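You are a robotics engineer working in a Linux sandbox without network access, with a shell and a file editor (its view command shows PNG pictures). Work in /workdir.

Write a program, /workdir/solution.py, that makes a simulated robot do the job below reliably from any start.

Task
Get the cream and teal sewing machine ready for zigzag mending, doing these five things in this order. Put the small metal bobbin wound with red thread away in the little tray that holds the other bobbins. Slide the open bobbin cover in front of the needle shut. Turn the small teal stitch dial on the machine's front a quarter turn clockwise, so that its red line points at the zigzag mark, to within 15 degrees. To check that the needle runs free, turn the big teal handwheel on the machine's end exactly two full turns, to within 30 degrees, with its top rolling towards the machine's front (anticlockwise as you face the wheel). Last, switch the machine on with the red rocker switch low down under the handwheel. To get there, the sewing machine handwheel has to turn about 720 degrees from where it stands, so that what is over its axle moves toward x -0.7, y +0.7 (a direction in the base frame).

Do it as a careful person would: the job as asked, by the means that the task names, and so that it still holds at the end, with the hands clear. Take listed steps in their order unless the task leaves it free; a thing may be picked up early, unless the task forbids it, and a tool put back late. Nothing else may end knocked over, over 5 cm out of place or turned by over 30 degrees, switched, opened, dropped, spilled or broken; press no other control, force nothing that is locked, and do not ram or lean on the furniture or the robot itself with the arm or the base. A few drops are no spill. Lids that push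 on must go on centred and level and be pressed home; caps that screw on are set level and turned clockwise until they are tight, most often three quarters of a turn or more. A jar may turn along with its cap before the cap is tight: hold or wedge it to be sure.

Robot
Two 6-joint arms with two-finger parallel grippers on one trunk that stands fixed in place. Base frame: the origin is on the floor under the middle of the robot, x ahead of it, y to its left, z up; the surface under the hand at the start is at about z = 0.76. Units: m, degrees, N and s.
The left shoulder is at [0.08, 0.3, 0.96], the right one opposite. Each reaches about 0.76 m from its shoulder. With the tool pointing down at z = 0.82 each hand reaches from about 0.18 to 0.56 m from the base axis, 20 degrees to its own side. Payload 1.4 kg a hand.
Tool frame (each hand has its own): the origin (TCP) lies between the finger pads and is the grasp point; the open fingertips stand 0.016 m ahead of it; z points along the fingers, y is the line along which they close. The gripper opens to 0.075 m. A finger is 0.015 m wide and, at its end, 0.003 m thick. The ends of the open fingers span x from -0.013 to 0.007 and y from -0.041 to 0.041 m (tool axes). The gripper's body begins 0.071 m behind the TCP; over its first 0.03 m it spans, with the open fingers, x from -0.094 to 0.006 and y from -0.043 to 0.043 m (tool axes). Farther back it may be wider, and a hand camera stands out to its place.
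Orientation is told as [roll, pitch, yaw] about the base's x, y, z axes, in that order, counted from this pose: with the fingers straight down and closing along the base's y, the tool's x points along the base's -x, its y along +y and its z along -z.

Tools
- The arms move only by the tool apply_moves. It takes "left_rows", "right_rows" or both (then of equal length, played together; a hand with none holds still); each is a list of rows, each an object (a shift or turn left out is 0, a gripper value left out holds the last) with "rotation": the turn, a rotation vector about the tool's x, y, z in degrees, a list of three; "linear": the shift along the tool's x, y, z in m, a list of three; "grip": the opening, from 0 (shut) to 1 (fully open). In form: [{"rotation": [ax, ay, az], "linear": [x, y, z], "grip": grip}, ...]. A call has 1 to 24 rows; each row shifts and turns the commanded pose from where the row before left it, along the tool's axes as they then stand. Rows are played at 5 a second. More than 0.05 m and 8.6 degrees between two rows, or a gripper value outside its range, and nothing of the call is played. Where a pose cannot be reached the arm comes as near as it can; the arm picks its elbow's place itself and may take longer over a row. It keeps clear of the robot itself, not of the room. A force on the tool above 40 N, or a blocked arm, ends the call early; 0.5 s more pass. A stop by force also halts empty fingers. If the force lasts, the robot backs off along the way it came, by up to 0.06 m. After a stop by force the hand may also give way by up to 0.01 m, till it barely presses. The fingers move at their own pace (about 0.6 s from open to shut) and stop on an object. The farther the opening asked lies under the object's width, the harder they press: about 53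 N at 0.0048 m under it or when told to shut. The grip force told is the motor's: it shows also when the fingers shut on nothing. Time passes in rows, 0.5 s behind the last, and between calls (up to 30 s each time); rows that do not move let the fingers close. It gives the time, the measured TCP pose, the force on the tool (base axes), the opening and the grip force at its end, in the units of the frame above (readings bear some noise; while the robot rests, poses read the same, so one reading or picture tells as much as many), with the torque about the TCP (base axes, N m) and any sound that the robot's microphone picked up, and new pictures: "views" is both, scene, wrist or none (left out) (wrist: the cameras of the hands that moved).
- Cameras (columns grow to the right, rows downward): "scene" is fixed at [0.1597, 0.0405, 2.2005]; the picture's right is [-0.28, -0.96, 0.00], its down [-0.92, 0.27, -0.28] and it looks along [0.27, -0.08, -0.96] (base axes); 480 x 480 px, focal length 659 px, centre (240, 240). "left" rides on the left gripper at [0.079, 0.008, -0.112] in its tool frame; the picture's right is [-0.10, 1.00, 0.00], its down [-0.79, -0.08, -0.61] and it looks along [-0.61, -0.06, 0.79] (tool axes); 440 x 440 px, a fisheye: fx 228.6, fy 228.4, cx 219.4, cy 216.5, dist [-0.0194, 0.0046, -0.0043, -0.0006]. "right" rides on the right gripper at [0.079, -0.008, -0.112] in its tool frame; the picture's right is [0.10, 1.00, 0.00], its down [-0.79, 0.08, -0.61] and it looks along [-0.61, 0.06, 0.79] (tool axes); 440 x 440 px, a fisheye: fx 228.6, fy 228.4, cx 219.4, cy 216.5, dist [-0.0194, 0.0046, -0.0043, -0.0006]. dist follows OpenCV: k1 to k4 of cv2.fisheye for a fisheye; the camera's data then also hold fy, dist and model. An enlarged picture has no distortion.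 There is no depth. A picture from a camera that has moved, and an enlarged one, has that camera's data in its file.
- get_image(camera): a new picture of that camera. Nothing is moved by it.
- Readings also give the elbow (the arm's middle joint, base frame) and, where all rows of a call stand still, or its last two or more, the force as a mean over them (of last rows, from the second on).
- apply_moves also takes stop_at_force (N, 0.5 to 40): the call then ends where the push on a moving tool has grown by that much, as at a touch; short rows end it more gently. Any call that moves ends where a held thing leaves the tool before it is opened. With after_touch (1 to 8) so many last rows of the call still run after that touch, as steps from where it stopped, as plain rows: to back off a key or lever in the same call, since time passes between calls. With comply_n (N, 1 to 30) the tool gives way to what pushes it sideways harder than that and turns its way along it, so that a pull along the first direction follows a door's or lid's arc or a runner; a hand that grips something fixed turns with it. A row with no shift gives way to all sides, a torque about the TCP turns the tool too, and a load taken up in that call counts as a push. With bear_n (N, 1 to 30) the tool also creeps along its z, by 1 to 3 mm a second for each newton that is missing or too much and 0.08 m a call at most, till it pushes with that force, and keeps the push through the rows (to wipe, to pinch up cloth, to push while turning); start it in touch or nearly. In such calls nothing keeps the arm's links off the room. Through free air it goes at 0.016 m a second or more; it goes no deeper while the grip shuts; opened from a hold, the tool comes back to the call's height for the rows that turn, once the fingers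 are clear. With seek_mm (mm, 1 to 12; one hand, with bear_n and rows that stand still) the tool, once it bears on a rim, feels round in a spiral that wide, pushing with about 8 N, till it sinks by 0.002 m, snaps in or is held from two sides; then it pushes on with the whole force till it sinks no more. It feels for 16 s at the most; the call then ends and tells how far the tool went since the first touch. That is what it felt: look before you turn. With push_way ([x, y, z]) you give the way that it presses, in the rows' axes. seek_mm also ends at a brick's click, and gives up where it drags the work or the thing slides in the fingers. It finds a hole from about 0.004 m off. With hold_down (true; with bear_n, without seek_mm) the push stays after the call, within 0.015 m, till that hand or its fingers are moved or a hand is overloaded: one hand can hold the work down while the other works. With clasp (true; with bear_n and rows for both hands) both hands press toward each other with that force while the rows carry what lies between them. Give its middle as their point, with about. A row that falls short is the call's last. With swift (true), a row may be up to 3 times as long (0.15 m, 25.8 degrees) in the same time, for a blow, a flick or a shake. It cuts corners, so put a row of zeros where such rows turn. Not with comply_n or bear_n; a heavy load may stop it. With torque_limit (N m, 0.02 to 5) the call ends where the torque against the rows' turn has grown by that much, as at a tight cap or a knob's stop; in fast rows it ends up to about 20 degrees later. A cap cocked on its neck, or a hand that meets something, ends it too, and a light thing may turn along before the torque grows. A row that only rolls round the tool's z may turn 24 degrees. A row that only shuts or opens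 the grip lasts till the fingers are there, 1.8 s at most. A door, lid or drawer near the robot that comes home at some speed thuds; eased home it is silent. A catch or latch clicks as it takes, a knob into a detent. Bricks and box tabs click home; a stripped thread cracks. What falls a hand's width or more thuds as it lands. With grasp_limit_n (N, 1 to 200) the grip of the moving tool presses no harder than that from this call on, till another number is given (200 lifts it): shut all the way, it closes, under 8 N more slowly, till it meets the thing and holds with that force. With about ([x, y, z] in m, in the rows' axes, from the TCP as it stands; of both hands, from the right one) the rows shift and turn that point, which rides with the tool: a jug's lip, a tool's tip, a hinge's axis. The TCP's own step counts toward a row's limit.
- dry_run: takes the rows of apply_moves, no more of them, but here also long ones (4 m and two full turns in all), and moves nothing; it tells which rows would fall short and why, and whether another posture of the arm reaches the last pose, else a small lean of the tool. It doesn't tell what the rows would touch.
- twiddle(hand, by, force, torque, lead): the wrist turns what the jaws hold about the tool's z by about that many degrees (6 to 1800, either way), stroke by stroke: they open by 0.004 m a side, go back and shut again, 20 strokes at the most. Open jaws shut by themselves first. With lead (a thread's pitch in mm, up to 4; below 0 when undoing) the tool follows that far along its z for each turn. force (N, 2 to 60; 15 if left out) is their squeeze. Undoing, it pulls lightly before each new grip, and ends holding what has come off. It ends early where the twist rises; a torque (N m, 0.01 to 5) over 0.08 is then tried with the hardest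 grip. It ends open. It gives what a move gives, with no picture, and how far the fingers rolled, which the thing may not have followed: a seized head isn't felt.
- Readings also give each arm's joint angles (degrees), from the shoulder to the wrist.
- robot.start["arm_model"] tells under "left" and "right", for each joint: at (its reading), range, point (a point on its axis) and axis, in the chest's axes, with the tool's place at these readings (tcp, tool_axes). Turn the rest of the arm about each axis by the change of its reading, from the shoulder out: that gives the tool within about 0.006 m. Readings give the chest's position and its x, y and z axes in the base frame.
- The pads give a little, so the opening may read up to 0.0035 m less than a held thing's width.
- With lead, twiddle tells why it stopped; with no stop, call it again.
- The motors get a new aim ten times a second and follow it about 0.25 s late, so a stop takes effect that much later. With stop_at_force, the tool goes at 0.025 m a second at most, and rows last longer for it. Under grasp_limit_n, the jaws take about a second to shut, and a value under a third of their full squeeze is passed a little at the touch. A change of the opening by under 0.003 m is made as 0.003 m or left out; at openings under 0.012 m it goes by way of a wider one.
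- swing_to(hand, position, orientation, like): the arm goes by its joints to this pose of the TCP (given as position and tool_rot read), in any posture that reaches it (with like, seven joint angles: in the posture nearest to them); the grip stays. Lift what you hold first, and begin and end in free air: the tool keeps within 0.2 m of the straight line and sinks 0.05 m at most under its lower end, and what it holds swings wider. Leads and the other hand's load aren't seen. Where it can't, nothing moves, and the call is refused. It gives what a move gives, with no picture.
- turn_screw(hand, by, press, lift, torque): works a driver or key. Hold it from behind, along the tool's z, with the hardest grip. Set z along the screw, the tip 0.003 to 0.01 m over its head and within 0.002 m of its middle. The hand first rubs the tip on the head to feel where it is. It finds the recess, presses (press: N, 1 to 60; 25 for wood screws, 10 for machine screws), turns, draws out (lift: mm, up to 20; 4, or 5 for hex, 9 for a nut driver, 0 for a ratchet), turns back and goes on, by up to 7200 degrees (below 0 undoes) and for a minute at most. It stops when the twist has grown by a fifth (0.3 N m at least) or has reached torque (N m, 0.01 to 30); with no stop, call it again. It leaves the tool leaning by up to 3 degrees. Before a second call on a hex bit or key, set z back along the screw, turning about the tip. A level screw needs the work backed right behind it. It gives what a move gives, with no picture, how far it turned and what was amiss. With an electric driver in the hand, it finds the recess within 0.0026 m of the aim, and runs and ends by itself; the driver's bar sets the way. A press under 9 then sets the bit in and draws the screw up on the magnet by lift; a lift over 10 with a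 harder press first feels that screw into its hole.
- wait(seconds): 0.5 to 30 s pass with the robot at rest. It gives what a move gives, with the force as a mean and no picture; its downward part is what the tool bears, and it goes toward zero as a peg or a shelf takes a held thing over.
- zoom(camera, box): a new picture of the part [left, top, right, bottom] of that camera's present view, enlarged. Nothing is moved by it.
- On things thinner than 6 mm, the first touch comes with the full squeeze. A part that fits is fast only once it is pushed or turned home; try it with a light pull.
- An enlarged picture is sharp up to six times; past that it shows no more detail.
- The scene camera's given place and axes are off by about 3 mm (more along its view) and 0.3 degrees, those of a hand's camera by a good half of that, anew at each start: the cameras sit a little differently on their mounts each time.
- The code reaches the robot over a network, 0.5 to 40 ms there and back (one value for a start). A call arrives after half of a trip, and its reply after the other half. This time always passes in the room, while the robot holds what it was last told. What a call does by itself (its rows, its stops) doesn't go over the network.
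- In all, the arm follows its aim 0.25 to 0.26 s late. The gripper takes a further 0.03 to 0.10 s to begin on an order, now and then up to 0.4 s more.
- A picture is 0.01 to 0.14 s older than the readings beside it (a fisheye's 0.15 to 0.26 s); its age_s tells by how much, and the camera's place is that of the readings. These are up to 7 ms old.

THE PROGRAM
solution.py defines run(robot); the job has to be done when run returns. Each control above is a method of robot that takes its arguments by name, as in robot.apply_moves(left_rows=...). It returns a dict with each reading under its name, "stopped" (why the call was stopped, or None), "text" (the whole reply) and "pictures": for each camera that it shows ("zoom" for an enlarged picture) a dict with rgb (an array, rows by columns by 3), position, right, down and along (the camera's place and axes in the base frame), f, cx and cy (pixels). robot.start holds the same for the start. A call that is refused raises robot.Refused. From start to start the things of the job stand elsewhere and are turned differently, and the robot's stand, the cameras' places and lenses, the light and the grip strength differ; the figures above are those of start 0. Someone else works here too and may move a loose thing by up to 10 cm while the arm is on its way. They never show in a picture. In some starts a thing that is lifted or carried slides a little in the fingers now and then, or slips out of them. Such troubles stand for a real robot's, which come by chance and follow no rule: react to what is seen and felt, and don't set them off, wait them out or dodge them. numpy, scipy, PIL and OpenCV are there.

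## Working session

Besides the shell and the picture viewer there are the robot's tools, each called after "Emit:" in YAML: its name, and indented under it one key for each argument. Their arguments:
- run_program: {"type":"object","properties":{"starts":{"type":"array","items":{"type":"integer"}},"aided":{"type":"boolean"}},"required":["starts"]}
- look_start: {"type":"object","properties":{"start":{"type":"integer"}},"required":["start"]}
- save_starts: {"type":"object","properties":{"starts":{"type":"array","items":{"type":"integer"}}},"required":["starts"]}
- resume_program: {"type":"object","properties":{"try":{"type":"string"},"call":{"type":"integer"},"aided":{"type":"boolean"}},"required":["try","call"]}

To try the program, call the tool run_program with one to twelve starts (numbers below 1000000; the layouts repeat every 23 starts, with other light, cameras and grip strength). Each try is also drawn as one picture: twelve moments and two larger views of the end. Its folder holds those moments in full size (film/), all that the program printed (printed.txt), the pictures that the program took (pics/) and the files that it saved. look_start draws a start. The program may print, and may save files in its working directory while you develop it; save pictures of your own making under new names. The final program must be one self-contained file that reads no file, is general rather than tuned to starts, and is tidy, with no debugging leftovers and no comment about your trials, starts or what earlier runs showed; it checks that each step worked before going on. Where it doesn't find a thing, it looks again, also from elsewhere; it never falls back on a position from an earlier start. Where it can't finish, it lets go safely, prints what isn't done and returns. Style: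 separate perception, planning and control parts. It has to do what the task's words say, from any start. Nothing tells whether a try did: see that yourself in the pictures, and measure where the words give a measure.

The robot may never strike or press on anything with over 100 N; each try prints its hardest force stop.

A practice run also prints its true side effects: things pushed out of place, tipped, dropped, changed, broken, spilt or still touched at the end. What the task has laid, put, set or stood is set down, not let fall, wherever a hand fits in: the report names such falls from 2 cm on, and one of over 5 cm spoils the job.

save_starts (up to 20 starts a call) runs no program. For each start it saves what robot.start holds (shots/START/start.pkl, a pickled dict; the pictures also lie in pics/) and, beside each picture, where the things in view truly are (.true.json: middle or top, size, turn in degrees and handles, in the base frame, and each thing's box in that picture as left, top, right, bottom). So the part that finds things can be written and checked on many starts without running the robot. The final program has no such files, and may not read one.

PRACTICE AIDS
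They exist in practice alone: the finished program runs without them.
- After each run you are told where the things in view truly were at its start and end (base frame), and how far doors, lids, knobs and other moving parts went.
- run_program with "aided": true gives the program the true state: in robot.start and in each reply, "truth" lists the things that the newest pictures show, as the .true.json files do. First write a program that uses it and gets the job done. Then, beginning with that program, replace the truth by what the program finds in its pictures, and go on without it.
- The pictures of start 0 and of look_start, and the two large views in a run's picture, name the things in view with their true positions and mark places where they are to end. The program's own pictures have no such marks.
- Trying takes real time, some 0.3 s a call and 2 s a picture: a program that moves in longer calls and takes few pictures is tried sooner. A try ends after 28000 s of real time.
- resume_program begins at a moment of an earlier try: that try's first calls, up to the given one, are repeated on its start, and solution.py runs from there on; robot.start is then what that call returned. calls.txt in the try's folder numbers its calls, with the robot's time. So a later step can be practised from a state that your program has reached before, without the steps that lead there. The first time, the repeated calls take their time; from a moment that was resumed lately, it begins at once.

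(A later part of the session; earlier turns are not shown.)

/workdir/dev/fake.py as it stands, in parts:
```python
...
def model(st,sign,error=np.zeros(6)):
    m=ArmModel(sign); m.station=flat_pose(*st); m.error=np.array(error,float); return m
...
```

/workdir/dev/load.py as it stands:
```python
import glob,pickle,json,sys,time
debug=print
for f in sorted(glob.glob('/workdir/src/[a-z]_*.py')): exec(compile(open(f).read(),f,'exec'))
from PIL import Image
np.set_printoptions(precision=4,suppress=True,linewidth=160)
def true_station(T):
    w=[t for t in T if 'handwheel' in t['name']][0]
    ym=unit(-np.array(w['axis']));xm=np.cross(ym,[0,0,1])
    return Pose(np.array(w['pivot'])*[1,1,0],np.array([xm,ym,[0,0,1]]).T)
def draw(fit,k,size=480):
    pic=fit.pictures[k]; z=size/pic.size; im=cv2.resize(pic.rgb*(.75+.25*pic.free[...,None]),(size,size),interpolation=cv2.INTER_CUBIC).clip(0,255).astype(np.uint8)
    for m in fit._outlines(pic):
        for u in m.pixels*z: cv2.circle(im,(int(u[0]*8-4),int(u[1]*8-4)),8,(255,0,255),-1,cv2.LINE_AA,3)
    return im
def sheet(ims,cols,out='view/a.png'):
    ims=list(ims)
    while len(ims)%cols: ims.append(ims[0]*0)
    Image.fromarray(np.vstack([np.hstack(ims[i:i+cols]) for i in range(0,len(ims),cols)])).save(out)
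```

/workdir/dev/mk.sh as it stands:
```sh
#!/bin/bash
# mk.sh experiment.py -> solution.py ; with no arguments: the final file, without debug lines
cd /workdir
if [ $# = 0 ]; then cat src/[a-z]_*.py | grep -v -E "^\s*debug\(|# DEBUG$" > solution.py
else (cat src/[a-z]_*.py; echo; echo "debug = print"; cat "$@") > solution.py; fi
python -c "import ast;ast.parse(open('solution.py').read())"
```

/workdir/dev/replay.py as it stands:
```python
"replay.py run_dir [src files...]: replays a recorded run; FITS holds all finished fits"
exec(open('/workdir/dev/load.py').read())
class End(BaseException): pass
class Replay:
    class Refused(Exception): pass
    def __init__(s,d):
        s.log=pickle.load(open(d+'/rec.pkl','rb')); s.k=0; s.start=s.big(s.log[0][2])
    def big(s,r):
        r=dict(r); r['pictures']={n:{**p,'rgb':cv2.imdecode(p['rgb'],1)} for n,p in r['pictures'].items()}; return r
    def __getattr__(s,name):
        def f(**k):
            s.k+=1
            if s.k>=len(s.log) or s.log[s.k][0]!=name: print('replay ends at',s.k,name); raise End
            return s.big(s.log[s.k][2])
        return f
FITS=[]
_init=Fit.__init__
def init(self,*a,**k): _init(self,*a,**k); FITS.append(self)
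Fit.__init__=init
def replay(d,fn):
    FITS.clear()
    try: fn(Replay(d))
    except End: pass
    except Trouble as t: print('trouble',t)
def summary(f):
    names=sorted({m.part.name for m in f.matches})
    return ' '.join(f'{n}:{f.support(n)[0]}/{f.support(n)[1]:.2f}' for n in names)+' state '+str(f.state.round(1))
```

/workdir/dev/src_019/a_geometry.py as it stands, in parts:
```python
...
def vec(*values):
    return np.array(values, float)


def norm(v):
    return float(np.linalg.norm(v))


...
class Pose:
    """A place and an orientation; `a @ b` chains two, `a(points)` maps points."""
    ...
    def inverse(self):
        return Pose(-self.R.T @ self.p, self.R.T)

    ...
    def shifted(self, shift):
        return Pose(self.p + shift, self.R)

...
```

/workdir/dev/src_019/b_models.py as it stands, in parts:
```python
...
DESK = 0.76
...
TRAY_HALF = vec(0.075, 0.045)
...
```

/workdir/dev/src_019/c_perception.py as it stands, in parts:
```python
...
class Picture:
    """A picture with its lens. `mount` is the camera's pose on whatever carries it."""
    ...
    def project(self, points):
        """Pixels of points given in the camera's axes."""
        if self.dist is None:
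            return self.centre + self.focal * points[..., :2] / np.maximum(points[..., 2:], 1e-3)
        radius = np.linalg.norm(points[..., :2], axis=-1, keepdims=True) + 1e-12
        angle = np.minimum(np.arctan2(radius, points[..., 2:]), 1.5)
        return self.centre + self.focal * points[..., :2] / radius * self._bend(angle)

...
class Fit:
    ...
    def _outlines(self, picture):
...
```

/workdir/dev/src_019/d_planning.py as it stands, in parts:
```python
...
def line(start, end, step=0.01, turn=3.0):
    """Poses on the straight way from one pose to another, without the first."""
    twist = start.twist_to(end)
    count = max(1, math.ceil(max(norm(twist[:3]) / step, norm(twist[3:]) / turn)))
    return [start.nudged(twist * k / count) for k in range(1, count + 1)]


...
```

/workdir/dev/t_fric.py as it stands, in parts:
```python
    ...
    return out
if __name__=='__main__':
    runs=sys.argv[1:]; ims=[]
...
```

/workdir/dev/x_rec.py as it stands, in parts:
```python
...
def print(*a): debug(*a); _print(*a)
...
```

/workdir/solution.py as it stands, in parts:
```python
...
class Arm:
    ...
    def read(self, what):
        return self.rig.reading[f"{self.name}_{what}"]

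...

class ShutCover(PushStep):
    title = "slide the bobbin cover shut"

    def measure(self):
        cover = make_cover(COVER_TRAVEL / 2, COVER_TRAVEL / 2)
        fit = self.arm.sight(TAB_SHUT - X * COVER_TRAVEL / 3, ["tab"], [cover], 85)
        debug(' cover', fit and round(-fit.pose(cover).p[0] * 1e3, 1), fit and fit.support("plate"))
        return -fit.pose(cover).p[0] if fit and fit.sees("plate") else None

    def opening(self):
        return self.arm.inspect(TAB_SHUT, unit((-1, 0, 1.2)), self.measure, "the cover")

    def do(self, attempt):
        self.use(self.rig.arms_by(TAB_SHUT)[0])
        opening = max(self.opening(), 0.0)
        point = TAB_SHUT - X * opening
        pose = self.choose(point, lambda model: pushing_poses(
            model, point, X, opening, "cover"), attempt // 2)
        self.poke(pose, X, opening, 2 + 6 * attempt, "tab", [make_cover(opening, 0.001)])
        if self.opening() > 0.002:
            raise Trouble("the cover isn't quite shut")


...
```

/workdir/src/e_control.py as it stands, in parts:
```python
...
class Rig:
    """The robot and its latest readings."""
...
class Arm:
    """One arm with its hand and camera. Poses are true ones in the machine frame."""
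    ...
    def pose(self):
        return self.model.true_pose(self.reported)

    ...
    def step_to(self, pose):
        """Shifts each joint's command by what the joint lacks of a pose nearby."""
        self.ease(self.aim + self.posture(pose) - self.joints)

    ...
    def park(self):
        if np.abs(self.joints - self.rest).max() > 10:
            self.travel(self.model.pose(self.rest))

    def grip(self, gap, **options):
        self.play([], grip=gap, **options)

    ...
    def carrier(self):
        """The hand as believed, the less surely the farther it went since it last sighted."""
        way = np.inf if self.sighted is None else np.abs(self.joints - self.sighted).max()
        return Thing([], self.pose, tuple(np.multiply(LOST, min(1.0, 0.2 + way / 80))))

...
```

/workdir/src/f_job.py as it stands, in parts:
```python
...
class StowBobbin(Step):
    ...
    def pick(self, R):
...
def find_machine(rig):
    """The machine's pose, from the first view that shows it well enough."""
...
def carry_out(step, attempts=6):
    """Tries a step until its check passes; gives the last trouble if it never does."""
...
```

```bash
cd /workdir && ls runs/019_start72 | head -20; for d in runs/01[789]_*; do echo -n "${d:5} "; awk '/ gap /{exit} / bobbin \[/{gsub(/\].*/,""); sub(/.*\[/,""); printf "%s | ",$0}' $d/log.txt | tr -s ' '; echo; done; python - <<'E'
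import json,glob
f=glob.glob('/workdir/shots/*/pics/*scene*.true.json')[0]
for t in (lambda j: j if isinstance(j,list) else j.get('things',j))(json.load(open(f))):
    if 'bobbin' in t['name']: print(t)
E
```

```text
calls.txt
film
film.png
log.txt
pics
printed.txt
rec.pkl
solution.py
017_start23 
017_start28 -236.9 291.8 759.6 | -236.9 293.5 759.6 | -236.9 295.2 759.5 | 
017_start30 -252. 251.7 760.9 | -251.7 251.4 760.8 | -251.5 251.1 761.1 | 
017_start31 -246. 266.9 763.1 | -243.6 265.8 760.7 | -243.1 265.8 760.6 | 
017_start35 -240.7 261.7 760. | -240.3 259.6 759.9 | -240.4 260.3 760.3 | 
017_start43 -240.5 230.9 759.6 | -240.3 228.9 760.6 | -240.2 229.2 760.6 | 
018_start46 -253.4 235.1 758.8 | -253.2 234.8 761.3 | -254. 235.8 761. | 
018_start50 -220.9 249.3 760.2 | -221.8 250. 761.2 | -223. 250.1 761.1 | 
018_start51 -237.6 292.6 760.6 | -237.8 293.6 760.2 | -237.5 296. 759.2 | -237.2 296.8 759. | -237.5 296.4 759.2 | 
018_start55 -227.1 226.2 762.5 | -226. 230. 757.8 | -227.3 229.1 761.3 | 
018_start57 -248.9 279.8 763.1 | -246.7 280.1 759.7 | -247.6 281.5 759.8 | 
018_start66 -240.4 231. 759.7 | -240.7 229.8 760.5 | -240.2 230. 760. | 
019_start53 -252.3 251.3 761.9 | -251.6 250.8 759.7 | -251.1 251.2 760.6 | -251.1 250.7 760.4 | 
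019_start58 -240.4 261.3 759.3 | -240.5 259.7 760.9 | -240.3 259.3 760.5 | 
019_start69 -253.2 233.6 763.2 | -254.2 234.2 761.6 | -255.1 235.9 760.4 | 
019_start72 -222.2 307.2 762.6 | -233.5 295.2 760.9 | -234.1 295.6 761.1 | -230.9 301.3 759. | -231.1 301.5 759.2 | 
019_start84 -227.4 265.5 760.3 | -222.3 263.3 758.5 | -227.5 265.7 759.5 | 
{'name': 'bobbin', 'centre': [0.694, 0.218, 0.766], 'size': [0.021, 0.021, 0.012], 'yaw': -83.0, 'tilt': 0, 'foot_top_z': [0.76, 0.772], 'box': [284, 180, 293, 190]}
{'name': 'bobbin tray', 'top': [0.735, 0.283, 0.763], 'size': [0.132, 0.072], 'yaw': 135.0}
{'name': 'sewing machine bobbin cover', 'centre': [0.801, 0.175, 0.837], 'handles': [[0.788, 0.188, 0.834]], 'moves': 'slides', 'axis': [-0.71, 0.71, 0.0], 'now': 0.042, 'shut_open': [0.0, 0.042], 'box': [329, 168, 362, 195]}
{'name': 'bobbin', 'centre': [0.685, 0.305, 0.77], 'size': [0.021, 0.021, 0.012], 'yaw': 45.0, 'tilt': 0, 'foot_top_z': [0.764, 0.776], 'box': [271, 148, 280, 158]}
{'name': 'bobbin', 'centre': [0.713, 0.333, 0.77], 'size': [0.021, 0.021, 0.012], 'yaw': 45.0, 'tilt': 0, 'foot_top_z': [0.764, 0.776], 'box': [280, 135, 289, 145]}
```

```bash
cd /workdir && cat > dev/x6.py <<'E'

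def run(robot):
    rig=Rig(robot); station=find_machine(rig)
    for arm in rig.arms: arm.model.station=station
    s=StowBobbin(rig); pick=s.pick; n=[0]
    def mypick(R):
        n[0]+=1
        if n[0]==1: s.foot=s.foot+(-0.05,-0.06,0)
        if n[0]==2: s.tray=s.tray.shifted(vec(-0.05,-0.05,0))
        pick(R)
    s.pick=mypick
    creep=Arm.creep
    def mycreep(self,pose):
        if n[0]==3:
            n[0]+=1
            for stage in line(self.pose,pose,0.004):
                self.step_to(stage)
                foot=s.foot+self.pose.p-s.taken_at.p
                if np.max(np.abs(s.tray.inverse(foot)[:2])-TRAY_HALF)<0.005: break
            self.grip(0.04); self.grip(0)
        creep(self,pose)
    Arm.creep=mycreep
    print(carry_out(s))
    for arm in rig.arms: arm.park()
E
dev/mk.sh dev/x6.py dev/x_rec.py
```

```text
(no output)
```

Emit:
run_program:
  starts: [1,72,58,57]

```text
start 1: the program ran to its end; ended at 262 s after 193 calls; force stops 0; side effects: none; picture: runs/020_start1/film.png
truly, at the start (base frame, m): bobbin middle [0.396, 0.276, 0.766], turned 170.0 degrees; bobbin tray top [0.37, 0.37, 0.763], turned 180.0 degrees; sewing machine bobbin cover middle [0.493, 0.34, 0.837], slid to 0.042 (shut 0.0, open 0.042); sewing machine stitch dial middle [0.54, 0.057, 0.96], turned to 0.0 degrees (shut 0.0, open 180.0); sewing machine handwheel middle [0.62, -0.012, 1.0], turned to -0.0 degrees (shut 0.0, open 360.0); sewing machine power switch middle [0.6, -0.004, 0.805], turned to -7.0 degrees (shut -7.0, open 7.0); bobbin middle [0.387, 0.35, 0.77], turned 90.0 degrees; bobbin middle [0.421, 0.35, 0.77], turned 90.0 degrees; bobbin tray middle [0.37, 0.37, 0.766], turned 180.0 degrees; bobbin middle [0.387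, 0.39, 0.77], turned 90.0 degrees; bobbin middle [0.421, 0.39, 0.77], turned 90.0 degrees; bobbin middle [0.319, 0.35, 0.77], turned 90.0 degrees; bobbin middle [0.353, 0.39, 0.77], turned 90.0 degrees; bobbin middle [0.319, 0.39, 0.77], turned 90.0 degrees; thread spool middle [0.362, -0.17, 0.786], turned -180.0 degrees; pin cushion middle [0.502, -0.208, 0.78]
truly, at the end (base frame, m): bobbin middle [0.358, 0.36, 0.774], turned -26.0 degrees; bobbin tray top [0.37, 0.37, 0.763], turned 180.0 degrees; sewing machine bobbin cover middle [0.493, 0.34, 0.837], slid to 0.042 (shut 0.0, open 0.042); sewing machine stitch dial middle [0.54, 0.057, 0.96], turned to 0.0 degrees (shut 0.0, open 180.0); sewing machine handwheel middle [0.62, -0.012, 1.0], turned to -0.0 degrees (shut 0.0, open 360.0); sewing machine power switch middle [0.6, -0.004, 0.805], turned to -7.0 degrees (shut -7.0, open 7.0); bobbin middle [0.319, 0.39, 0.77], turned 90.0 degrees; bobbin middle [0.319, 0.35, 0.77], turned 90.0 degrees; bobbin middle [0.353, 0.39, 0.77], turned 90.0 degrees; sewing machine start button middle [0.562, 0.338, 0.95], slid to -0.0 (shut 0.0, open 0.002); bobbin middle [0.387, 0.39, 0.77], turned 90.0 degrees; bobbin tray middle [0.37, 0.37, 0.766], turned 180.0 degrees; bobbin middle [0.393, 0.351, 0.77], turned 90.0 degrees; bobbin middle [0.421, 0.39, 0.77], turned 90.0 degrees; bobbin middle [0.421, 0.35, 0.77], turned 90.0 degrees; sewing machine speed slider middle [0.56, 0.232, 1.011], slid to 0.0 (shut 0.0, open 0.05)
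truly, parts that move: sewing machine bobbin cover slides from 0 (shut) to 42 (open) mm: 42 at the start, 42 to 42 on the way, 42 at the end; sewing machine stitch dial turns from 0 (shut) to 180 (open) degrees: 0 at the start, 0 to 0 on the way, 0 at the end; sewing machine handwheel turns from 0 (shut) to 360 (open) degrees: -0 at the start, -0 to -0 on the way, -0 at the end; sewing machine power switch turns from -7 (shut) to 7 (open) degrees: -7 at the start, -7 to -7 on the way, -7 at the end; sewing machine start button slides from 0 (shut) to 2 (open) mm: -0 at the start, -0 to -0 on the way, -0 at the end; sewing machine speed slider slides from 0 (shut) to 50 (open) mm: 0 at the start, 0 to 0 on the way, 0 at the end; sewing machine foot lever turns from 0 (shut) to 60 (open) degrees: 60 at the start, 60 to 60 on the way, 60 at the end; sewing machine needle bar slides from 0 (shut) to 11 (open) mm: 0 at the start, 0 to 0 on the way, 0 at the end
Trying to put the red bobbin in the tray: the bobbin is no longer where it was.
Trying to put the red bobbin in the tray: the tray is no longer where it was.
Trying to put the red bobbin in the tray: the bobbin isn't between the fingers.
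None

start 72: the program ran to its end; ended at 460 s after 338 calls; force stops 0; side effects: none; picture: runs/020_start72/film.png
truly, at the start (base frame, m): bobbin middle [0.694, 0.218, 0.766], turned -83.0 degrees; bobbin tray top [0.735, 0.283, 0.763], turned 135.0 degrees; sewing machine bobbin cover middle [0.801, 0.175, 0.837], slid to 0.042 (shut 0.0, open 0.042); sewing machine stitch dial middle [0.634, -0.059, 0.96], turned to 0.0 degrees (shut 0.0, open 180.0); sewing machine handwheel middle [0.642, -0.164, 1.0], turned to -0.0 degrees (shut 0.0, open 360.0); sewing machine power switch middle [0.633, -0.145, 0.805], turned to -7.0 degrees (shut -7.0, open 7.0); pin cushion middle [0.42, -0.219, 0.78]; folded top middle [0.578, -0.34, 0.836], turned -129.0 degrees; folded shirt middle [0.573, -0.343, 0.813], turned -128.0 degrees; folded jeans middle [0.573, -0.338, 0.78], turned -130.0 degrees; thread spool middle [0.348, -0.093, 0.786], turned 135.0 degrees; thread spool middle [0.397, -0.072, 0.786], turned 135.0 degrees; thread spool middle [0.419, -0.023, 0.786], turned 135.0 degrees; bobbin middle [0.685, 0.305, 0.77], turned 45.0 degrees; bobbin middle [0.713, 0.333, 0.77], turned 45.0 degrees; sewing desk right top drawer middle [0.484, -0.102, 0.623], slid to 0.0 (shut 0.0, open 0.343)
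truly, at the end (base frame, m): bobbin middle [0.718, 0.289, 0.774], turned -37.0 degrees; bobbin tray top [0.737, 0.283, 0.763], turned 135.0 degrees; sewing machine bobbin cover middle [0.801, 0.175, 0.837], slid to 0.042 (shut 0.0, open 0.042); sewing machine stitch dial middle [0.634, -0.059, 0.96], turned to 0.0 degrees (shut 0.0, open 180.0); sewing machine handwheel middle [0.642, -0.164, 1.0], turned to -0.0 degrees (shut 0.0, open 360.0); sewing machine power switch middle [0.633, -0.145, 0.805], turned to -7.0 degrees (shut -7.0, open 7.0); pin cushion middle [0.42, -0.219, 0.78]; folded top middle [0.578, -0.34, 0.836], turned -129.0 degrees; folded shirt middle [0.573, -0.343, 0.813], turned -128.0 degrees; folded jeans middle [0.573, -0.338, 0.78], turned -130.0 degrees; thread spool middle [0.348, -0.093, 0.786], turned 135.0 degrees; thread spool middle [0.397, -0.072, 0.786], turned 135.0 degrees
truly, parts that move: sewing machine bobbin cover slides from 0 (shut) to 42 (open) mm: 42 at the start, 42 to 42 on the way, 42 at the end; sewing machine stitch dial turns from 0 (shut) to 180 (open) degrees: 0 at the start, 0 to 0 on the way, 0 at the end; sewing machine handwheel turns from 0 (shut) to 360 (open) degrees: -0 at the start, -0 to -0 on the way, -0 at the end; sewing machine power switch turns from -7 (shut) to 7 (open) degrees: -7 at the start, -7 to -7 on the way, -7 at the end; sewing desk right top drawer slides from 0 (shut) to 343 (open) mm: 0 at the start, 0 to 0 on the way, 0 at the end; sewing machine speed slider slides from 0 (shut) to 50 (open) mm: 0 at the start, 0 to 0 on the way, 0 at the end; sewing machine start button slides from 0 (shut) to 2 (open) mm: -0 at the start, -0 to -0 on the way, -0 at the end; sewing machine needle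 bar slides from 0 (shut) to 11 (open) mm: 0 at the start, 0 to 0 on the way, 0 at the end
Trying to put the red bobbin in the tray: the bobbin is no longer where it was.
Trying to put the red bobbin in the tray: the tray is no longer where it was.
Trying to put the red bobbin in the tray: the bobbin isn't between the fingers.
Trying to put the red bobbin in the tray: can't line up with the bobbin.
Trying to put the red bobbin in the tray: the bobbin is no longer where it was.
None

start 58: the program ran to its end; ended at 301 s after 220 calls; force stops 0; side effects: none; picture: runs/020_start58/film.png
truly, at the start (base frame, m): bobbin middle [0.53, 0.213, 0.766], turned -133.0 degrees; bobbin tray top [0.52, 0.32, 0.763], turned 180.0 degrees; sewing machine bobbin cover middle [0.643, 0.29, 0.837], slid to 0.042 (shut 0.0, open 0.042); sewing machine stitch dial middle [0.69, 0.007, 0.96], turned to 0.0 degrees (shut 0.0, open 180.0); sewing machine handwheel middle [0.77, -0.062, 1.0], turned to -0.0 degrees (shut 0.0, open 360.0); sewing machine power switch middle [0.75, -0.054, 0.805], turned to -7.0 degrees (shut -7.0, open 7.0); bobbin middle [0.469, 0.3, 0.77], turned 90.0 degrees; bobbin middle [0.469, 0.34, 0.77], turned 90.0 degrees; bobbin middle [0.503, 0.34, 0.77], turned 90.0 degrees; thread spool middle [0.512, -0.22, 0.786], turned -180.0 degrees; bobbin tray middle [0.52, 0.32, 0.766], turned 180.0 degrees; bobbin middle [0.537, 0.3, 0.77], turned 90.0 degrees; bobbin middle [0.537, 0.34, 0.77], turned 90.0 degrees; bobbin middle [0.571, 0.3, 0.77], turned 90.0 degrees; bobbin middle [0.571, 0.34, 0.77], turned 90.0 degrees; thread spool middle [0.532, -0.17, 0.786], turned -180.0 degrees
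truly, at the end (base frame, m): bobbin middle [0.508, 0.306, 0.774], turned 100.0 degrees; bobbin tray top [0.52, 0.32, 0.763], turned -180.0 degrees; sewing machine bobbin cover middle [0.643, 0.29, 0.837], slid to 0.042 (shut 0.0, open 0.042); sewing machine stitch dial middle [0.69, 0.007, 0.96], turned to 0.0 degrees (shut 0.0, open 180.0); sewing machine handwheel middle [0.77, -0.062, 1.0], turned to -0.0 degrees (shut 0.0, open 360.0); sewing machine power switch middle [0.75, -0.054, 0.805], turned to -7.0 degrees (shut -7.0, open 7.0); bobbin middle [0.469, 0.34, 0.77], turned 90.0 degrees; bobbin middle [0.469, 0.3, 0.77], turned 90.0 degrees; bobbin middle [0.503, 0.34, 0.77], turned 90.0 degrees; bobbin tray middle [0.52, 0.32, 0.766], turned -180.0 degrees; bobbin middle [0.537, 0.34, 0.77], turned 90.0 degrees; thread spool middle [0.512, -0.22, 0.786], turned -180.0 degrees; bobbin middle [0.538, 0.3, 0.77], turned 90.0 degrees; bobbin middle [0.571, 0.34, 0.77], turned 90.0 degrees; bobbin middle [0.571, 0.3, 0.77], turned 90.0 degrees; thread spool middle [0.532, -0.17, 0.786], turned -180.0 degrees
truly, parts that move: sewing machine bobbin cover slides from 0 (shut) to 42 (open) mm: 42 at the start, 42 to 42 on the way, 42 at the end; sewing machine stitch dial turns from 0 (shut) to 180 (open) degrees: 0 at the start, 0 to 0 on the way, 0 at the end; sewing machine handwheel turns from 0 (shut) to 360 (open) degrees: -0 at the start, -0 to -0 on the way, -0 at the end; sewing machine power switch turns from -7 (shut) to 7 (open) degrees: -7 at the start, -7 to -7 on the way, -7 at the end; sewing machine start button slides from 0 (shut) to 2 (open) mm: -0 at the start, -0 to -0 on the way, -0 at the end; sewing machine speed slider slides from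 0 (shut) to 50 (open) mm: 0 at the start, 0 to 0 on the way, 0 at the end; sewing machine needle bar slides from 0 (shut) to 11 (open) mm: 0 at the start, 0 to 0 on the way, 0 at the end; sewing machine presser foot slides from 0 (shut) to 12 (open) mm: 12 at the start, 12 to 12 on the way, 12 at the end
Trying to put the red bobbin in the tray: the bobbin is no longer where it was.
Trying to put the red bobbin in the tray: the tray is no longer where it was.
Trying to put the red bobbin in the tray: the bobbin isn't between the fingers.
None

start 57: the program ran to its end; ended at 319 s after 222 calls; force stops 0; side effects: none; picture: runs/020_start57/film.png
truly, at the start (base frame, m): bobbin middle [0.674, 0.216, 0.766], turned -119.0 degrees; bobbin tray top [0.735, 0.283, 0.763], turned 135.0 degrees; sewing machine bobbin cover middle [0.801, 0.175, 0.837], slid to 0.042 (shut 0.0, open 0.042); sewing machine stitch dial middle [0.634, -0.059, 0.96], turned to 0.0 degrees (shut 0.0, open 180.0); sewing machine handwheel middle [0.642, -0.164, 1.0], turned to -0.0 degrees (shut 0.0, open 360.0); sewing machine power switch middle [0.633, -0.145, 0.805], turned to -7.0 degrees (shut -7.0, open 7.0); pin cushion middle [0.42, -0.219, 0.78]; folded top middle [0.578, -0.34, 0.836], turned -129.0 degrees; folded shirt middle [0.573, -0.343, 0.813], turned -128.0 degrees; folded jeans middle [0.573, -0.338, 0.78], turned -130.0 degrees; thread spool middle [0.348, -0.093, 0.786], turned 135.0 degrees; thread spool middle [0.397, -0.072, 0.786], turned 135.0 degrees; thread spool middle [0.419, -0.023, 0.786], turned 135.0 degrees; bobbin middle [0.685, 0.305, 0.77], turned 45.0 degrees; bobbin middle [0.713, 0.333, 0.77], turned 45.0 degrees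; sewing desk right top drawer middle [0.484, -0.102, 0.623], slid to 0.0 (shut 0.0, open 0.343)
truly, at the end (base frame, m): bobbin middle [0.73, 0.29, 0.774], turned -163.0 degrees; bobbin tray top [0.735, 0.283, 0.763], turned 135.0 degrees; sewing machine bobbin cover middle [0.801, 0.175, 0.837], slid to 0.042 (shut 0.0, open 0.042); sewing machine stitch dial middle [0.634, -0.059, 0.96], turned to 0.0 degrees (shut 0.0, open 180.0); sewing machine handwheel middle [0.642, -0.164, 1.0], turned to -0.0 degrees (shut 0.0, open 360.0); sewing machine power switch middle [0.633, -0.145, 0.805], turned to -7.0 degrees (shut -7.0, open 7.0); pin cushion middle [0.42, -0.219, 0.78]; folded top middle [0.578, -0.34, 0.836], turned -129.0 degrees; folded shirt middle [0.573, -0.343, 0.813], turned -128.0 degrees; folded jeans middle [0.573, -0.338, 0.78], turned -130.0 degrees; thread spool middle [0.348, -0.093, 0.786], turned 135.0 degrees; thread spool middle [0.397, -0.072, 0.786], turned 135.0 degrees
truly, parts that move: sewing machine bobbin cover slides from 0 (shut) to 42 (open) mm: 42 at the start, 42 to 42 on the way, 42 at the end; sewing machine stitch dial turns from 0 (shut) to 180 (open) degrees: 0 at the start, 0 to 0 on the way, 0 at the end; sewing machine handwheel turns from 0 (shut) to 360 (open) degrees: -0 at the start, -0 to -0 on the way, -0 at the end; sewing machine power switch turns from -7 (shut) to 7 (open) degrees: -7 at the start, -7 to -7 on the way, -7 at the end; sewing desk right top drawer slides from 0 (shut) to 343 (open) mm: 0 at the start, 0 to 0 on the way, 0 at the end; sewing machine speed slider slides from 0 (shut) to 50 (open) mm: 0 at the start, 0 to 0 on the way, 0 at the end; sewing machine start button slides from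 0 (shut) to 2 (open) mm: -0 at the start, -0 to -0 on the way, -0 at the end; sewing machine needle bar slides from 0 (shut) to 11 (open) mm: 0 at the start, 0 to 0 on the way, 0 at the end
Trying to put the red bobbin in the tray: the bobbin is no longer where it was.
Trying to put the red bobbin in the tray: the tray is no longer where it was.
Trying to put the red bobbin in the tray: the bobbin isn't between the fingers.
None
```

```bash
cd /workdir && grep -v -E "  C " runs/020_start72/log.txt | cut -c1-150 | sed -n '28,100p'
```

```text
 128   V () False (44, np.float64(0.39285714285714285)) 0.24 [-0.  -0.1  0.2 -0.4 -0.  -0.3  0.4 -0.5 -1.5]
 128  bobbin [-234.4  301.5  758.8] [  0.8  11.8 -11. ] [-4.4 -2.5  3.5]
 136   V () False (46, np.float64(0.41818181818181815)) 0.26 [ 0.8 -0.3  0.  -0.2  0.  -0.1  1.2 -0.4 -1.4]
 136  bobbin [-235.3  301.5  759.3] [  0.8  11.8 -11. ] [-4.4 -2.5  3.5]
 145  gap 0.0187 [0.6 1.4 2.9]
 159 Trying to put the red bobbin in the tray: the bobbin isn't between the fingers.
 166   V () True (32, np.float64(0.9411764705882353)) 1.0 [-0.8 -0.3 -0.  -0.3  0.7  0.6]
 166  bobbin [-272.   264.8  760. ] [ -7.1   8.5 -11.4] [-5.3 -0.1  5.8]
 170   V ['tray'] True (185, np.float64(0.9438775510204082)) 0.84 [-0.2  0.4 -0.2 -0.1 -0.3 -0.4 -0.4  0.1 -0.3]
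 170  spot [-17.3 -12.1   0. ] 17.7 [-250.5  370.7    0. ]
 176   V () True (109, np.float64(0.6449704142011834)) 1.0 [ 0.3 -0.5  0.5 -0.2 -0.  -0.3 -1.3  0.6  1.6]
 176  bobbin [-278.1  265.8  760. ] [-5.7  6.3 -8. ] [-6.4 -0.8  3.8]
 189   V () False (65, np.float64(0.4421768707482993)) 0.31 [-0.2  0.2  0.4 -0.8  1.1 -0.7  1.   0.6 -2. ]
 189  bobbin [-282.1  263.3  760. ] [-5.7  6.3 -8. ] [-6.4 -0.8  3.8]
 197   V () True (77, np.float64(0.5133333333333333)) 0.32 [ 0.3  0.1  0.6 -0.7  1.  -0.9  1.9  0.9 -2.4]
 197  bobbin [-278.7  265.5  760. ] [-4.5  6.6 -6.1] [-7.2  0.4  2.8]
 205   V () True (90, np.float64(0.6382978723404256)) 0.23 [-1.4  0.4 -1.1  0.6 -1.   0.7 -0.8  1.3 -0.2]
 205  bobbin [-287.4  263.3  760. ] [-7.8  7.5 -8.7] [-6.7 -0.4  3.3]
 208 Trying to put the red bobbin in the tray: can't line up with the bobbin.
 214   V () True (62, np.float64(0.7848101265822784)) 1.0 [-0.3  0.3 -0.1  0.9  0.1  0.6]
 214  bobbin [-272.9  267.5  760. ] [-10.4  10.7 -10.2] [-3.5 -0.4  5.6]
 218   V ['tray'] True (186, np.float64(0.9393939393939394)) 0.51 [ 0.4  0.2 -0.6 -1.2 -0.2 -0.5  0.  -0.1  0.1]
 218  spot [-16.8 -12.1   0. ] 17.8 [-250.4  371.     0. ]
 228   V () True (115, np.float64(0.6609195402298851)) 1.0 [ 0.8  0.   0.4  0.3 -0.5 -0.5  0.3  0.3 -0.5]
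 228  bobbin [-274.7  272.2  760. ] [-0.3 11.9 -9.2] [-4.8 -2.4  3.1]
 240   V () False (46, np.float64(0.38333333333333336)) 0.26 [-0.2 -0.  -0.4  0.4 -0.2  0.3 -1.  -0.4 -1.2]
 240  bobbin [-277.4  268.8  760. ] [-0.3 11.9 -9.2] [-4.8 -2.4  3.1]
 248   V () False (51, np.float64(0.4112903225806452)) 0.25 [-0.7  0.6 -0.2  0.6 -0.2  0.3 -1.3 -0.4 -0.4]
 248  bobbin [-278.6  266.1  760. ] [-0.3 11.9 -9.2] [-4.8 -2.4  3.1]
 256   V () False (48, np.float64(0.4)) 0.25 [-0.4  1.2 -0.3  0.6 -0.3  0.3 -1.3 -0.6 -0.3]
 256  bobbin None [-0.3 11.9 -9.2] [-4.8 -2.4  3.1]
 256 Trying to put the red bobbin in the tray: the bobbin is no longer where it was.
 263   V () True (54, np.float64(0.782608695652174)) 1.0 [-1.  -0.1  0.1  0.2  0.8  0.9]
 263  bobbin [-274.2  266.7  760. ] [-10.8  11.3  -8.4] [-3.8  0.2  6.2]
 267   V ['tray'] True (188, np.float64(0.9353233830845771)) 0.47 [ 0.6  0.  -1.1 -1.2 -0.6 -0.8  0.1  0.2  0. ]
 267  spot [-17.2 -12.    0. ] 17.8 [-250.3  370.5    0. ]
 273   V () True (117, np.float64(0.6647727272727273)) 1.0 [ 0.8  0.   0.4  0.3 -0.5 -0.5  0.5  1.2 -0.2]
 273  bobbin [-276.6  273.6  760. ] [-0.4 11.7 -9. ] [-4.7 -2.4  3.1]
 284   V () False (54, np.float64(0.43548387096774194)) 0.26 [ 0.3  0.3 -0.7  0.6 -0.3 -0.1 -1.4  0.  -0.2]
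 284  bobbin [-280.6  271.1  760. ] [-0.4 11.7 -9. ] [-4.7 -2.4  3.1]
 292   V () False (52, np.float64(0.42276422764227645)) 0.25 [ 0.2  0.4 -0.3  0.4 -0.3  0.  -1.4 -0.4 -0.2]
 292  bobbin [-282.1  268.1  760. ] [-0.4 11.7 -9. ] [-4.7 -2.4  3.1]
 302  gap 0.0218 [0.2 0.3 0.1]
 315   V ['tray'] True (132, np.float64(0.7021276595744681)) 0.58 [ 0.6 -0.7 -0.1  0.3 -0.3  0.5 -0.1 -0.8  0.8]
 315  over [ 3.2 -2.9 32.4] 0.0218
 319   V ['tray'] True (133, np.float64(0.7037037037037037)) 0.23 [-0.2 -0.4 -0.1 -0.1 -0.2  0.2  0.1 -0.4  0.6]
 319  over [-0.7 -0.1 32. ] 0.0218
 330  down [ 2.5 -0.9 -1.4] 0.0218
 337   V () True (53, np.float64(0.803030303030303)) 1.0 [-1.   0.2 -0.3 -0.3  0.5  0.2]
 337  bobbin [-267.6  362.2  760. ] [ -7.7   8.8 -13.4] [-4.9 -1.5  5.2]
 337 done put the red bobbin in the tray 454.7
 337 None
```

```bash
cd /workdir && for s in 1 58 57; do echo == $s; grep -v -E "  C |  V " runs/020_start$s/log.txt | cut -c1-110 | awk '/between the fingers/{p=1} p'; done; cat dev/r3.py | head -30
```

```text
== 1
 128 Trying to put the red bobbin in the tray: the bobbin isn't between the fingers.
 135  bobbin [-225.9  302.6  760. ] [ 5.9 -2.1  2.9] [ 3.1 -1.  -1.4]
 139  spot [-15.1 -11.6   0. ] 18.2 [-250.5  368.3    0. ]
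 146  bobbin [-227.1  301.7  760. ] [5.9 0.  3.2] [ 2.7 -0.3 -2.4]
 156  bobbin [-226.3  298.9  760. ] [ 6.9 -3.   2.9] [ 2.6 -0.  -2.5]
 165  gap 0.0213 [ 0.8 -0.8 -0. ]
 175  over [-0.3  0.2 31.9] 0.0213
 186  down [ 3.1  0.2 -1.6] 0.0213
 192  bobbin [-262.5  361.2  760. ] [3.4 0.1 3.1] [ 2.9 -0.5 -1.4]
 192 done put the red bobbin in the tray 258.8
 192 None
== 58
 148 Trying to put the red bobbin in the tray: the bobbin isn't between the fingers.
 155  bobbin [-292.4  286.6  760. ] [-1.4  2.1 -4.7] [0.3 4.7 0.8]
 159  spot [-13.8 -10.8   0. ] 18.1 [-251.1  369.9    0. ]
 167  bobbin [-291.1  289.2  760. ] [-3.7 -0.7 -3.1] [-0.6  4.3  0.4]
 177  bobbin [-290.2  289.6  760. ] [-3.7 -0.4 -3.4] [-0.7  4.6  0.4]
 186  gap 0.0113 [ 0.2 -0.6 -0.8]
 200  over [-2.2 -4.  33. ] 0.0113
 204  over [ 0.5 -1.2 34. ] 0.0113
 213  down [-0.1  0.4 -0.3] 0.0113
 219  bobbin [-257.8  357.2  760. ] [-3.1  0.5 -6.7] [-0.6  4.5  0.3]
 219 done put the red bobbin in the tray 296.8
 219 None
== 57
 130 Trying to put the red bobbin in the tray: the bobbin isn't between the fingers.
 137  bobbin [-297.8  271.7  760. ] [-5.3 -4.9 -0.4] [ 0.1  1.7 -0.1]
 141  spot [-16.7 -13.3   0. ] 17.9 [-250.   371.2    0. ]
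 147  bobbin [-302.8  271.5  760. ] [-6.  -2.9 -1.1] [ 0.2  1.3 -0.4]
 159  bobbin [-307.   265.4  760. ] [-6.9 -3.6 -1.6] [-0.2  1.5 -0.7]
 167  bobbin [-309.   264.6  760. ] [-6.9 -3.6 -1.6] [-0.2  1.5 -0.7]
 175  bobbin [-308.6  264.1  760. ] [-6.9 -3.6 -1.6] [-0.2  1.5 -0.7]
 185  gap 0.011 [-0.  -0.9 -0.8]
 199  over [ 5.4 -2.3 33.3] 0.011
 203  over [-1.3 -2.1 23.8] 0.011
 214  down [1.2 0.9 0.5] 0.011
 221  bobbin [-255.3  368.7  760. ] [-4.2 -5.3 -3.8] [-0.   0.7 -0.3]
 221 done put the red bobbin in the tray 313.4
 221 None
"r3.py run_dir last_call [calls to draw...] : replays with the run's own solution.py"
import sys
src=open(sys.argv[1]+'/solution.py').read().split('\nimport pickle\n')[0]
exec(open('/workdir/dev/load.py').read().replace("for f in sorted","exec(src)\nfor f in [] and sorted"))
exec(open('/workdir/dev/replay.py').read().replace("exec(open('/workdir/dev/load.py').read())",""))
import io,contextlib
R=Replay(sys.argv[1]); R.log=R.log[:int(sys.argv[2].split(':')[-1])+1]; lo=int(sys.argv[2].split(':')[0]) if ':' in sys.argv[2] else 0; _i=Fit.__init__
def init2(self,*a,**k): _i(self,*a,**k); self.call=R.k
Fit.__init__=init2
with contextlib.redirect_stdout(io.StringIO()):
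    try: run(R)
    except End: pass
last={}
for k,f in enumerate(FITS):
    if any(f.carrier.slack[3:]) and f.call>=lo: last[f.call]=f
print('replayed',R.k,'of',len(R.log))
if len(sys.argv)<4:
    for c,f in last.items(): print(c,R.log[c-2][2].get('clock'),summary(f))
ims=[]
for k in sys.argv[3:]: ims+=[draw(last[int(k)],j,440) for j in range(len(last[int(k)].pictures))]
if ims: sheet(ims,4)
```

```bash
cd /workdir && cat dev/replay.py dev/load.py dev/sheet.py | head -90
```

```text
"replay.py run_dir [src files...]: replays a recorded run; FITS holds all finished fits"
exec(open('/workdir/dev/load.py').read())
class End(BaseException): pass
class Replay:
    class Refused(Exception): pass
    def __init__(s,d):
        s.log=pickle.load(open(d+'/rec.pkl','rb')); s.k=0; s.start=s.big(s.log[0][2])
    def big(s,r):
        r=dict(r); r['pictures']={n:{**p,'rgb':cv2.imdecode(p['rgb'],1)} for n,p in r['pictures'].items()}; return r
    def __getattr__(s,name):
        def f(**k):
            s.k+=1
            if s.k>=len(s.log) or s.log[s.k][0]!=name: print('replay ends at',s.k,name); raise End
            return s.big(s.log[s.k][2])
        return f
FITS=[]
_init=Fit.__init__
def init(self,*a,**k): _init(self,*a,**k); FITS.append(self)
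Fit.__init__=init
def replay(d,fn):
    FITS.clear()
    try: fn(Replay(d))
    except End: pass
    except Trouble as t: print('trouble',t)
def summary(f):
    names=sorted({m.part.name for m in f.matches})
    return ' '.join(f'{n}:{f.support(n)[0]}/{f.support(n)[1]:.2f}' for n in names)+' state '+str(f.state.round(1))
import glob,pickle,json,sys,time
debug=print
for f in sorted(glob.glob('/workdir/src/[a-z]_*.py')): exec(compile(open(f).read(),f,'exec'))
from PIL import Image
np.set_printoptions(precision=4,suppress=True,linewidth=160)
def true_station(T):
    w=[t for t in T if 'handwheel' in t['name']][0]
    ym=unit(-np.array(w['axis']));xm=np.cross(ym,[0,0,1])
    return Pose(np.array(w['pivot'])*[1,1,0],np.array([xm,ym,[0,0,1]]).T)
def draw(fit,k,size=480):
    pic=fit.pictures[k]; z=size/pic.size; im=cv2.resize(pic.rgb*(.75+.25*pic.free[...,None]),(size,size),interpolation=cv2.INTER_CUBIC).clip(0,255).astype(np.uint8)
    for m in fit._outlines(pic):
        for u in m.pixels*z: cv2.circle(im,(int(u[0]*8-4),int(u[1]*8-4)),8,(255,0,255),-1,cv2.LINE_AA,3)
    return im
def sheet(ims,cols,out='view/a.png'):
    ims=list(ims)
    while len(ims)%cols: ims.append(ims[0]*0)
    Image.fromarray(np.vstack([np.hstack(ims[i:i+cols]) for i in range(0,len(ims),cols)])).save(out)
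import pickle, numpy as np, cv2, json
from PIL import Image
ims=[]
for s in range(23):
    st=pickle.load(open(f'shots/{s}/start.pkl','rb'))
    im=st['pictures']['scene']['rgb'].copy()
    cv2.putText(im,str(s),(5,25),0,0.9,(255,255,0),2)
    ims.append(im)
ims.append(ims[0]*0)
for k in range(2):
    rows=[np.hstack(ims[k*12+i*4:k*12+i*4+4]) for i in range(3)]
    Image.fromarray(np.vstack(rows)).save(f'view/sheet{k}.png')
for s in range(23):
    st=pickle.load(open(f'shots/{s}/start.pkl','rb'))
    T=json.load(open(f'shots/{s}/pics/000_scene.true.json'))['things']
    print('---',s, st['pictures']['scene']['position'], st['pictures']['scene']['f'], st['left_position'], st['right_position'], st['chest position'])
    for t in T:
        if 'sewing machine' in t['name']: print('  ',t['name'][15:],t['centre'],t['handles'],t['axis'],t['now'],t['shut_open'])
        elif 'bobbin' in t['name']: print('  ',t['name'],t.get('centre',t.get('top')),t['size'],t['yaw'])
```

```bash
cd /workdir && cat > dev/t_getviews.py <<'E'
"t_getviews.py dirs : saves each find_bobbin's inputs"
import sys,pickle,io,contextlib
out=[]
for d in sys.argv[1:]:
    G={'__name__':'m'}
    src=open(d+'/solution.py').read().split('\nimport pickle\n')[0]
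    G['src']=src
    exec(open('/workdir/dev/load.py').read().replace("for f in sorted","exec(src)\nfor f in [] and sorted"),G)
    exec(open('/workdir/dev/replay.py').read().replace("exec(open('/workdir/dev/load.py').read())",""),G)
    R=G['Replay'](d); S=G['StowBobbin']; fb=S.find_bobbin
    def f(self,near,within):
        r=fb(self,near,within); a=self.arm
        out.append(dict(run=d,call=R.k,near=near,within=within,result=r,pose=(a.pose.p,a.pose.R),last=self.foot,
            views=[{**p.__dict__,'rgb':p.rgb.astype('float16'),'mount':(p.mount.p,p.mount.R)} for p in a.view])); return r
    S.find_bobbin=f
    class Done(Exception): pass
    def stop(self,attempt): raise G['End']()
    G['ShutCover'].do=stop
    with contextlib.redirect_stdout(io.StringIO()):
        try: G['run'](R)
        except G['End']: pass
    print(d,R.k,len(out))
pickle.dump(out,open('/workdir/dev/bobviews.pkl','wb'))
E
python dev/t_getviews.py runs/020_* runs/019_* runs/018_*
```

```text
runs/020_start1 193 12
runs/020_start57 222 26
runs/020_start58 220 38
runs/020_start72 338 63
runs/019_start53 82 68
runs/019_start58 73 72
runs/019_start69 80 76
runs/019_start72 91 82
runs/019_start84 69 86
runs/018_start46 121 98
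runs/018_start50 72 102
runs/018_start51 79 108
runs/018_start55 53 112
runs/018_start57 57 116
runs/018_start66 56 120
```

```bash
cd /workdir && cat > dev/t_bob.py <<'E'
exec(open('/workdir/dev/load.py').read())
V=pickle.load(open('/workdir/dev/bobviews.pkl','rb'))
def get(v):
    ps=[]
    for d in v['views']:
        p=Picture.__new__(Picture); p.__dict__.update(d); p.rgb=p.rgb.astype(np.float32); p.mount=Pose(*d['mount']); ps.append(p)
    return ps,Pose(*v['pose'])
def crop(pic,carrier,point,size=220,fit=None):
    cam=(carrier@pic.mount).inverse(point); u=pic.project(cam); h=0.022*pic.focal[0]/norm(cam); z=size/2/h
    M=np.float32([[z,0,size/2-z*(u[0]-.5)],[0,z,size/2-z*(u[1]-.5)]])
    im=cv2.warpAffine(pic.rgb,M,(size,size),flags=cv2.INTER_CUBIC).clip(0,255).astype(np.uint8)
    if fit:
        for m in fit._outlines(pic):
            for w in (m.pixels-u)*z+size/2: cv2.circle(im,(int(w[0]*8),int(w[1]*8)),8,(0,255,255),-1,cv2.LINE_AA,3)
    return im
TOP=[v for v in V if v['result'] is not None and v['result'][2]==DESK]
E
cat > /tmp/a.py <<'E'
exec(open('/workdir/dev/t_bob.py').read())
ims=[]
for v in TOP:
    ps,c=get(v); im=crop(ps[-1],c,v['result']+Z*.0106,170); cv2.putText(im,v['run'][14:]+' %d'%v['call'],(3,14),0,.5,(255,255,255),1); ims.append(im)
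sheet(ims,7); print(len(ims))
E
python /tmp/a.py
```

```text
30
```

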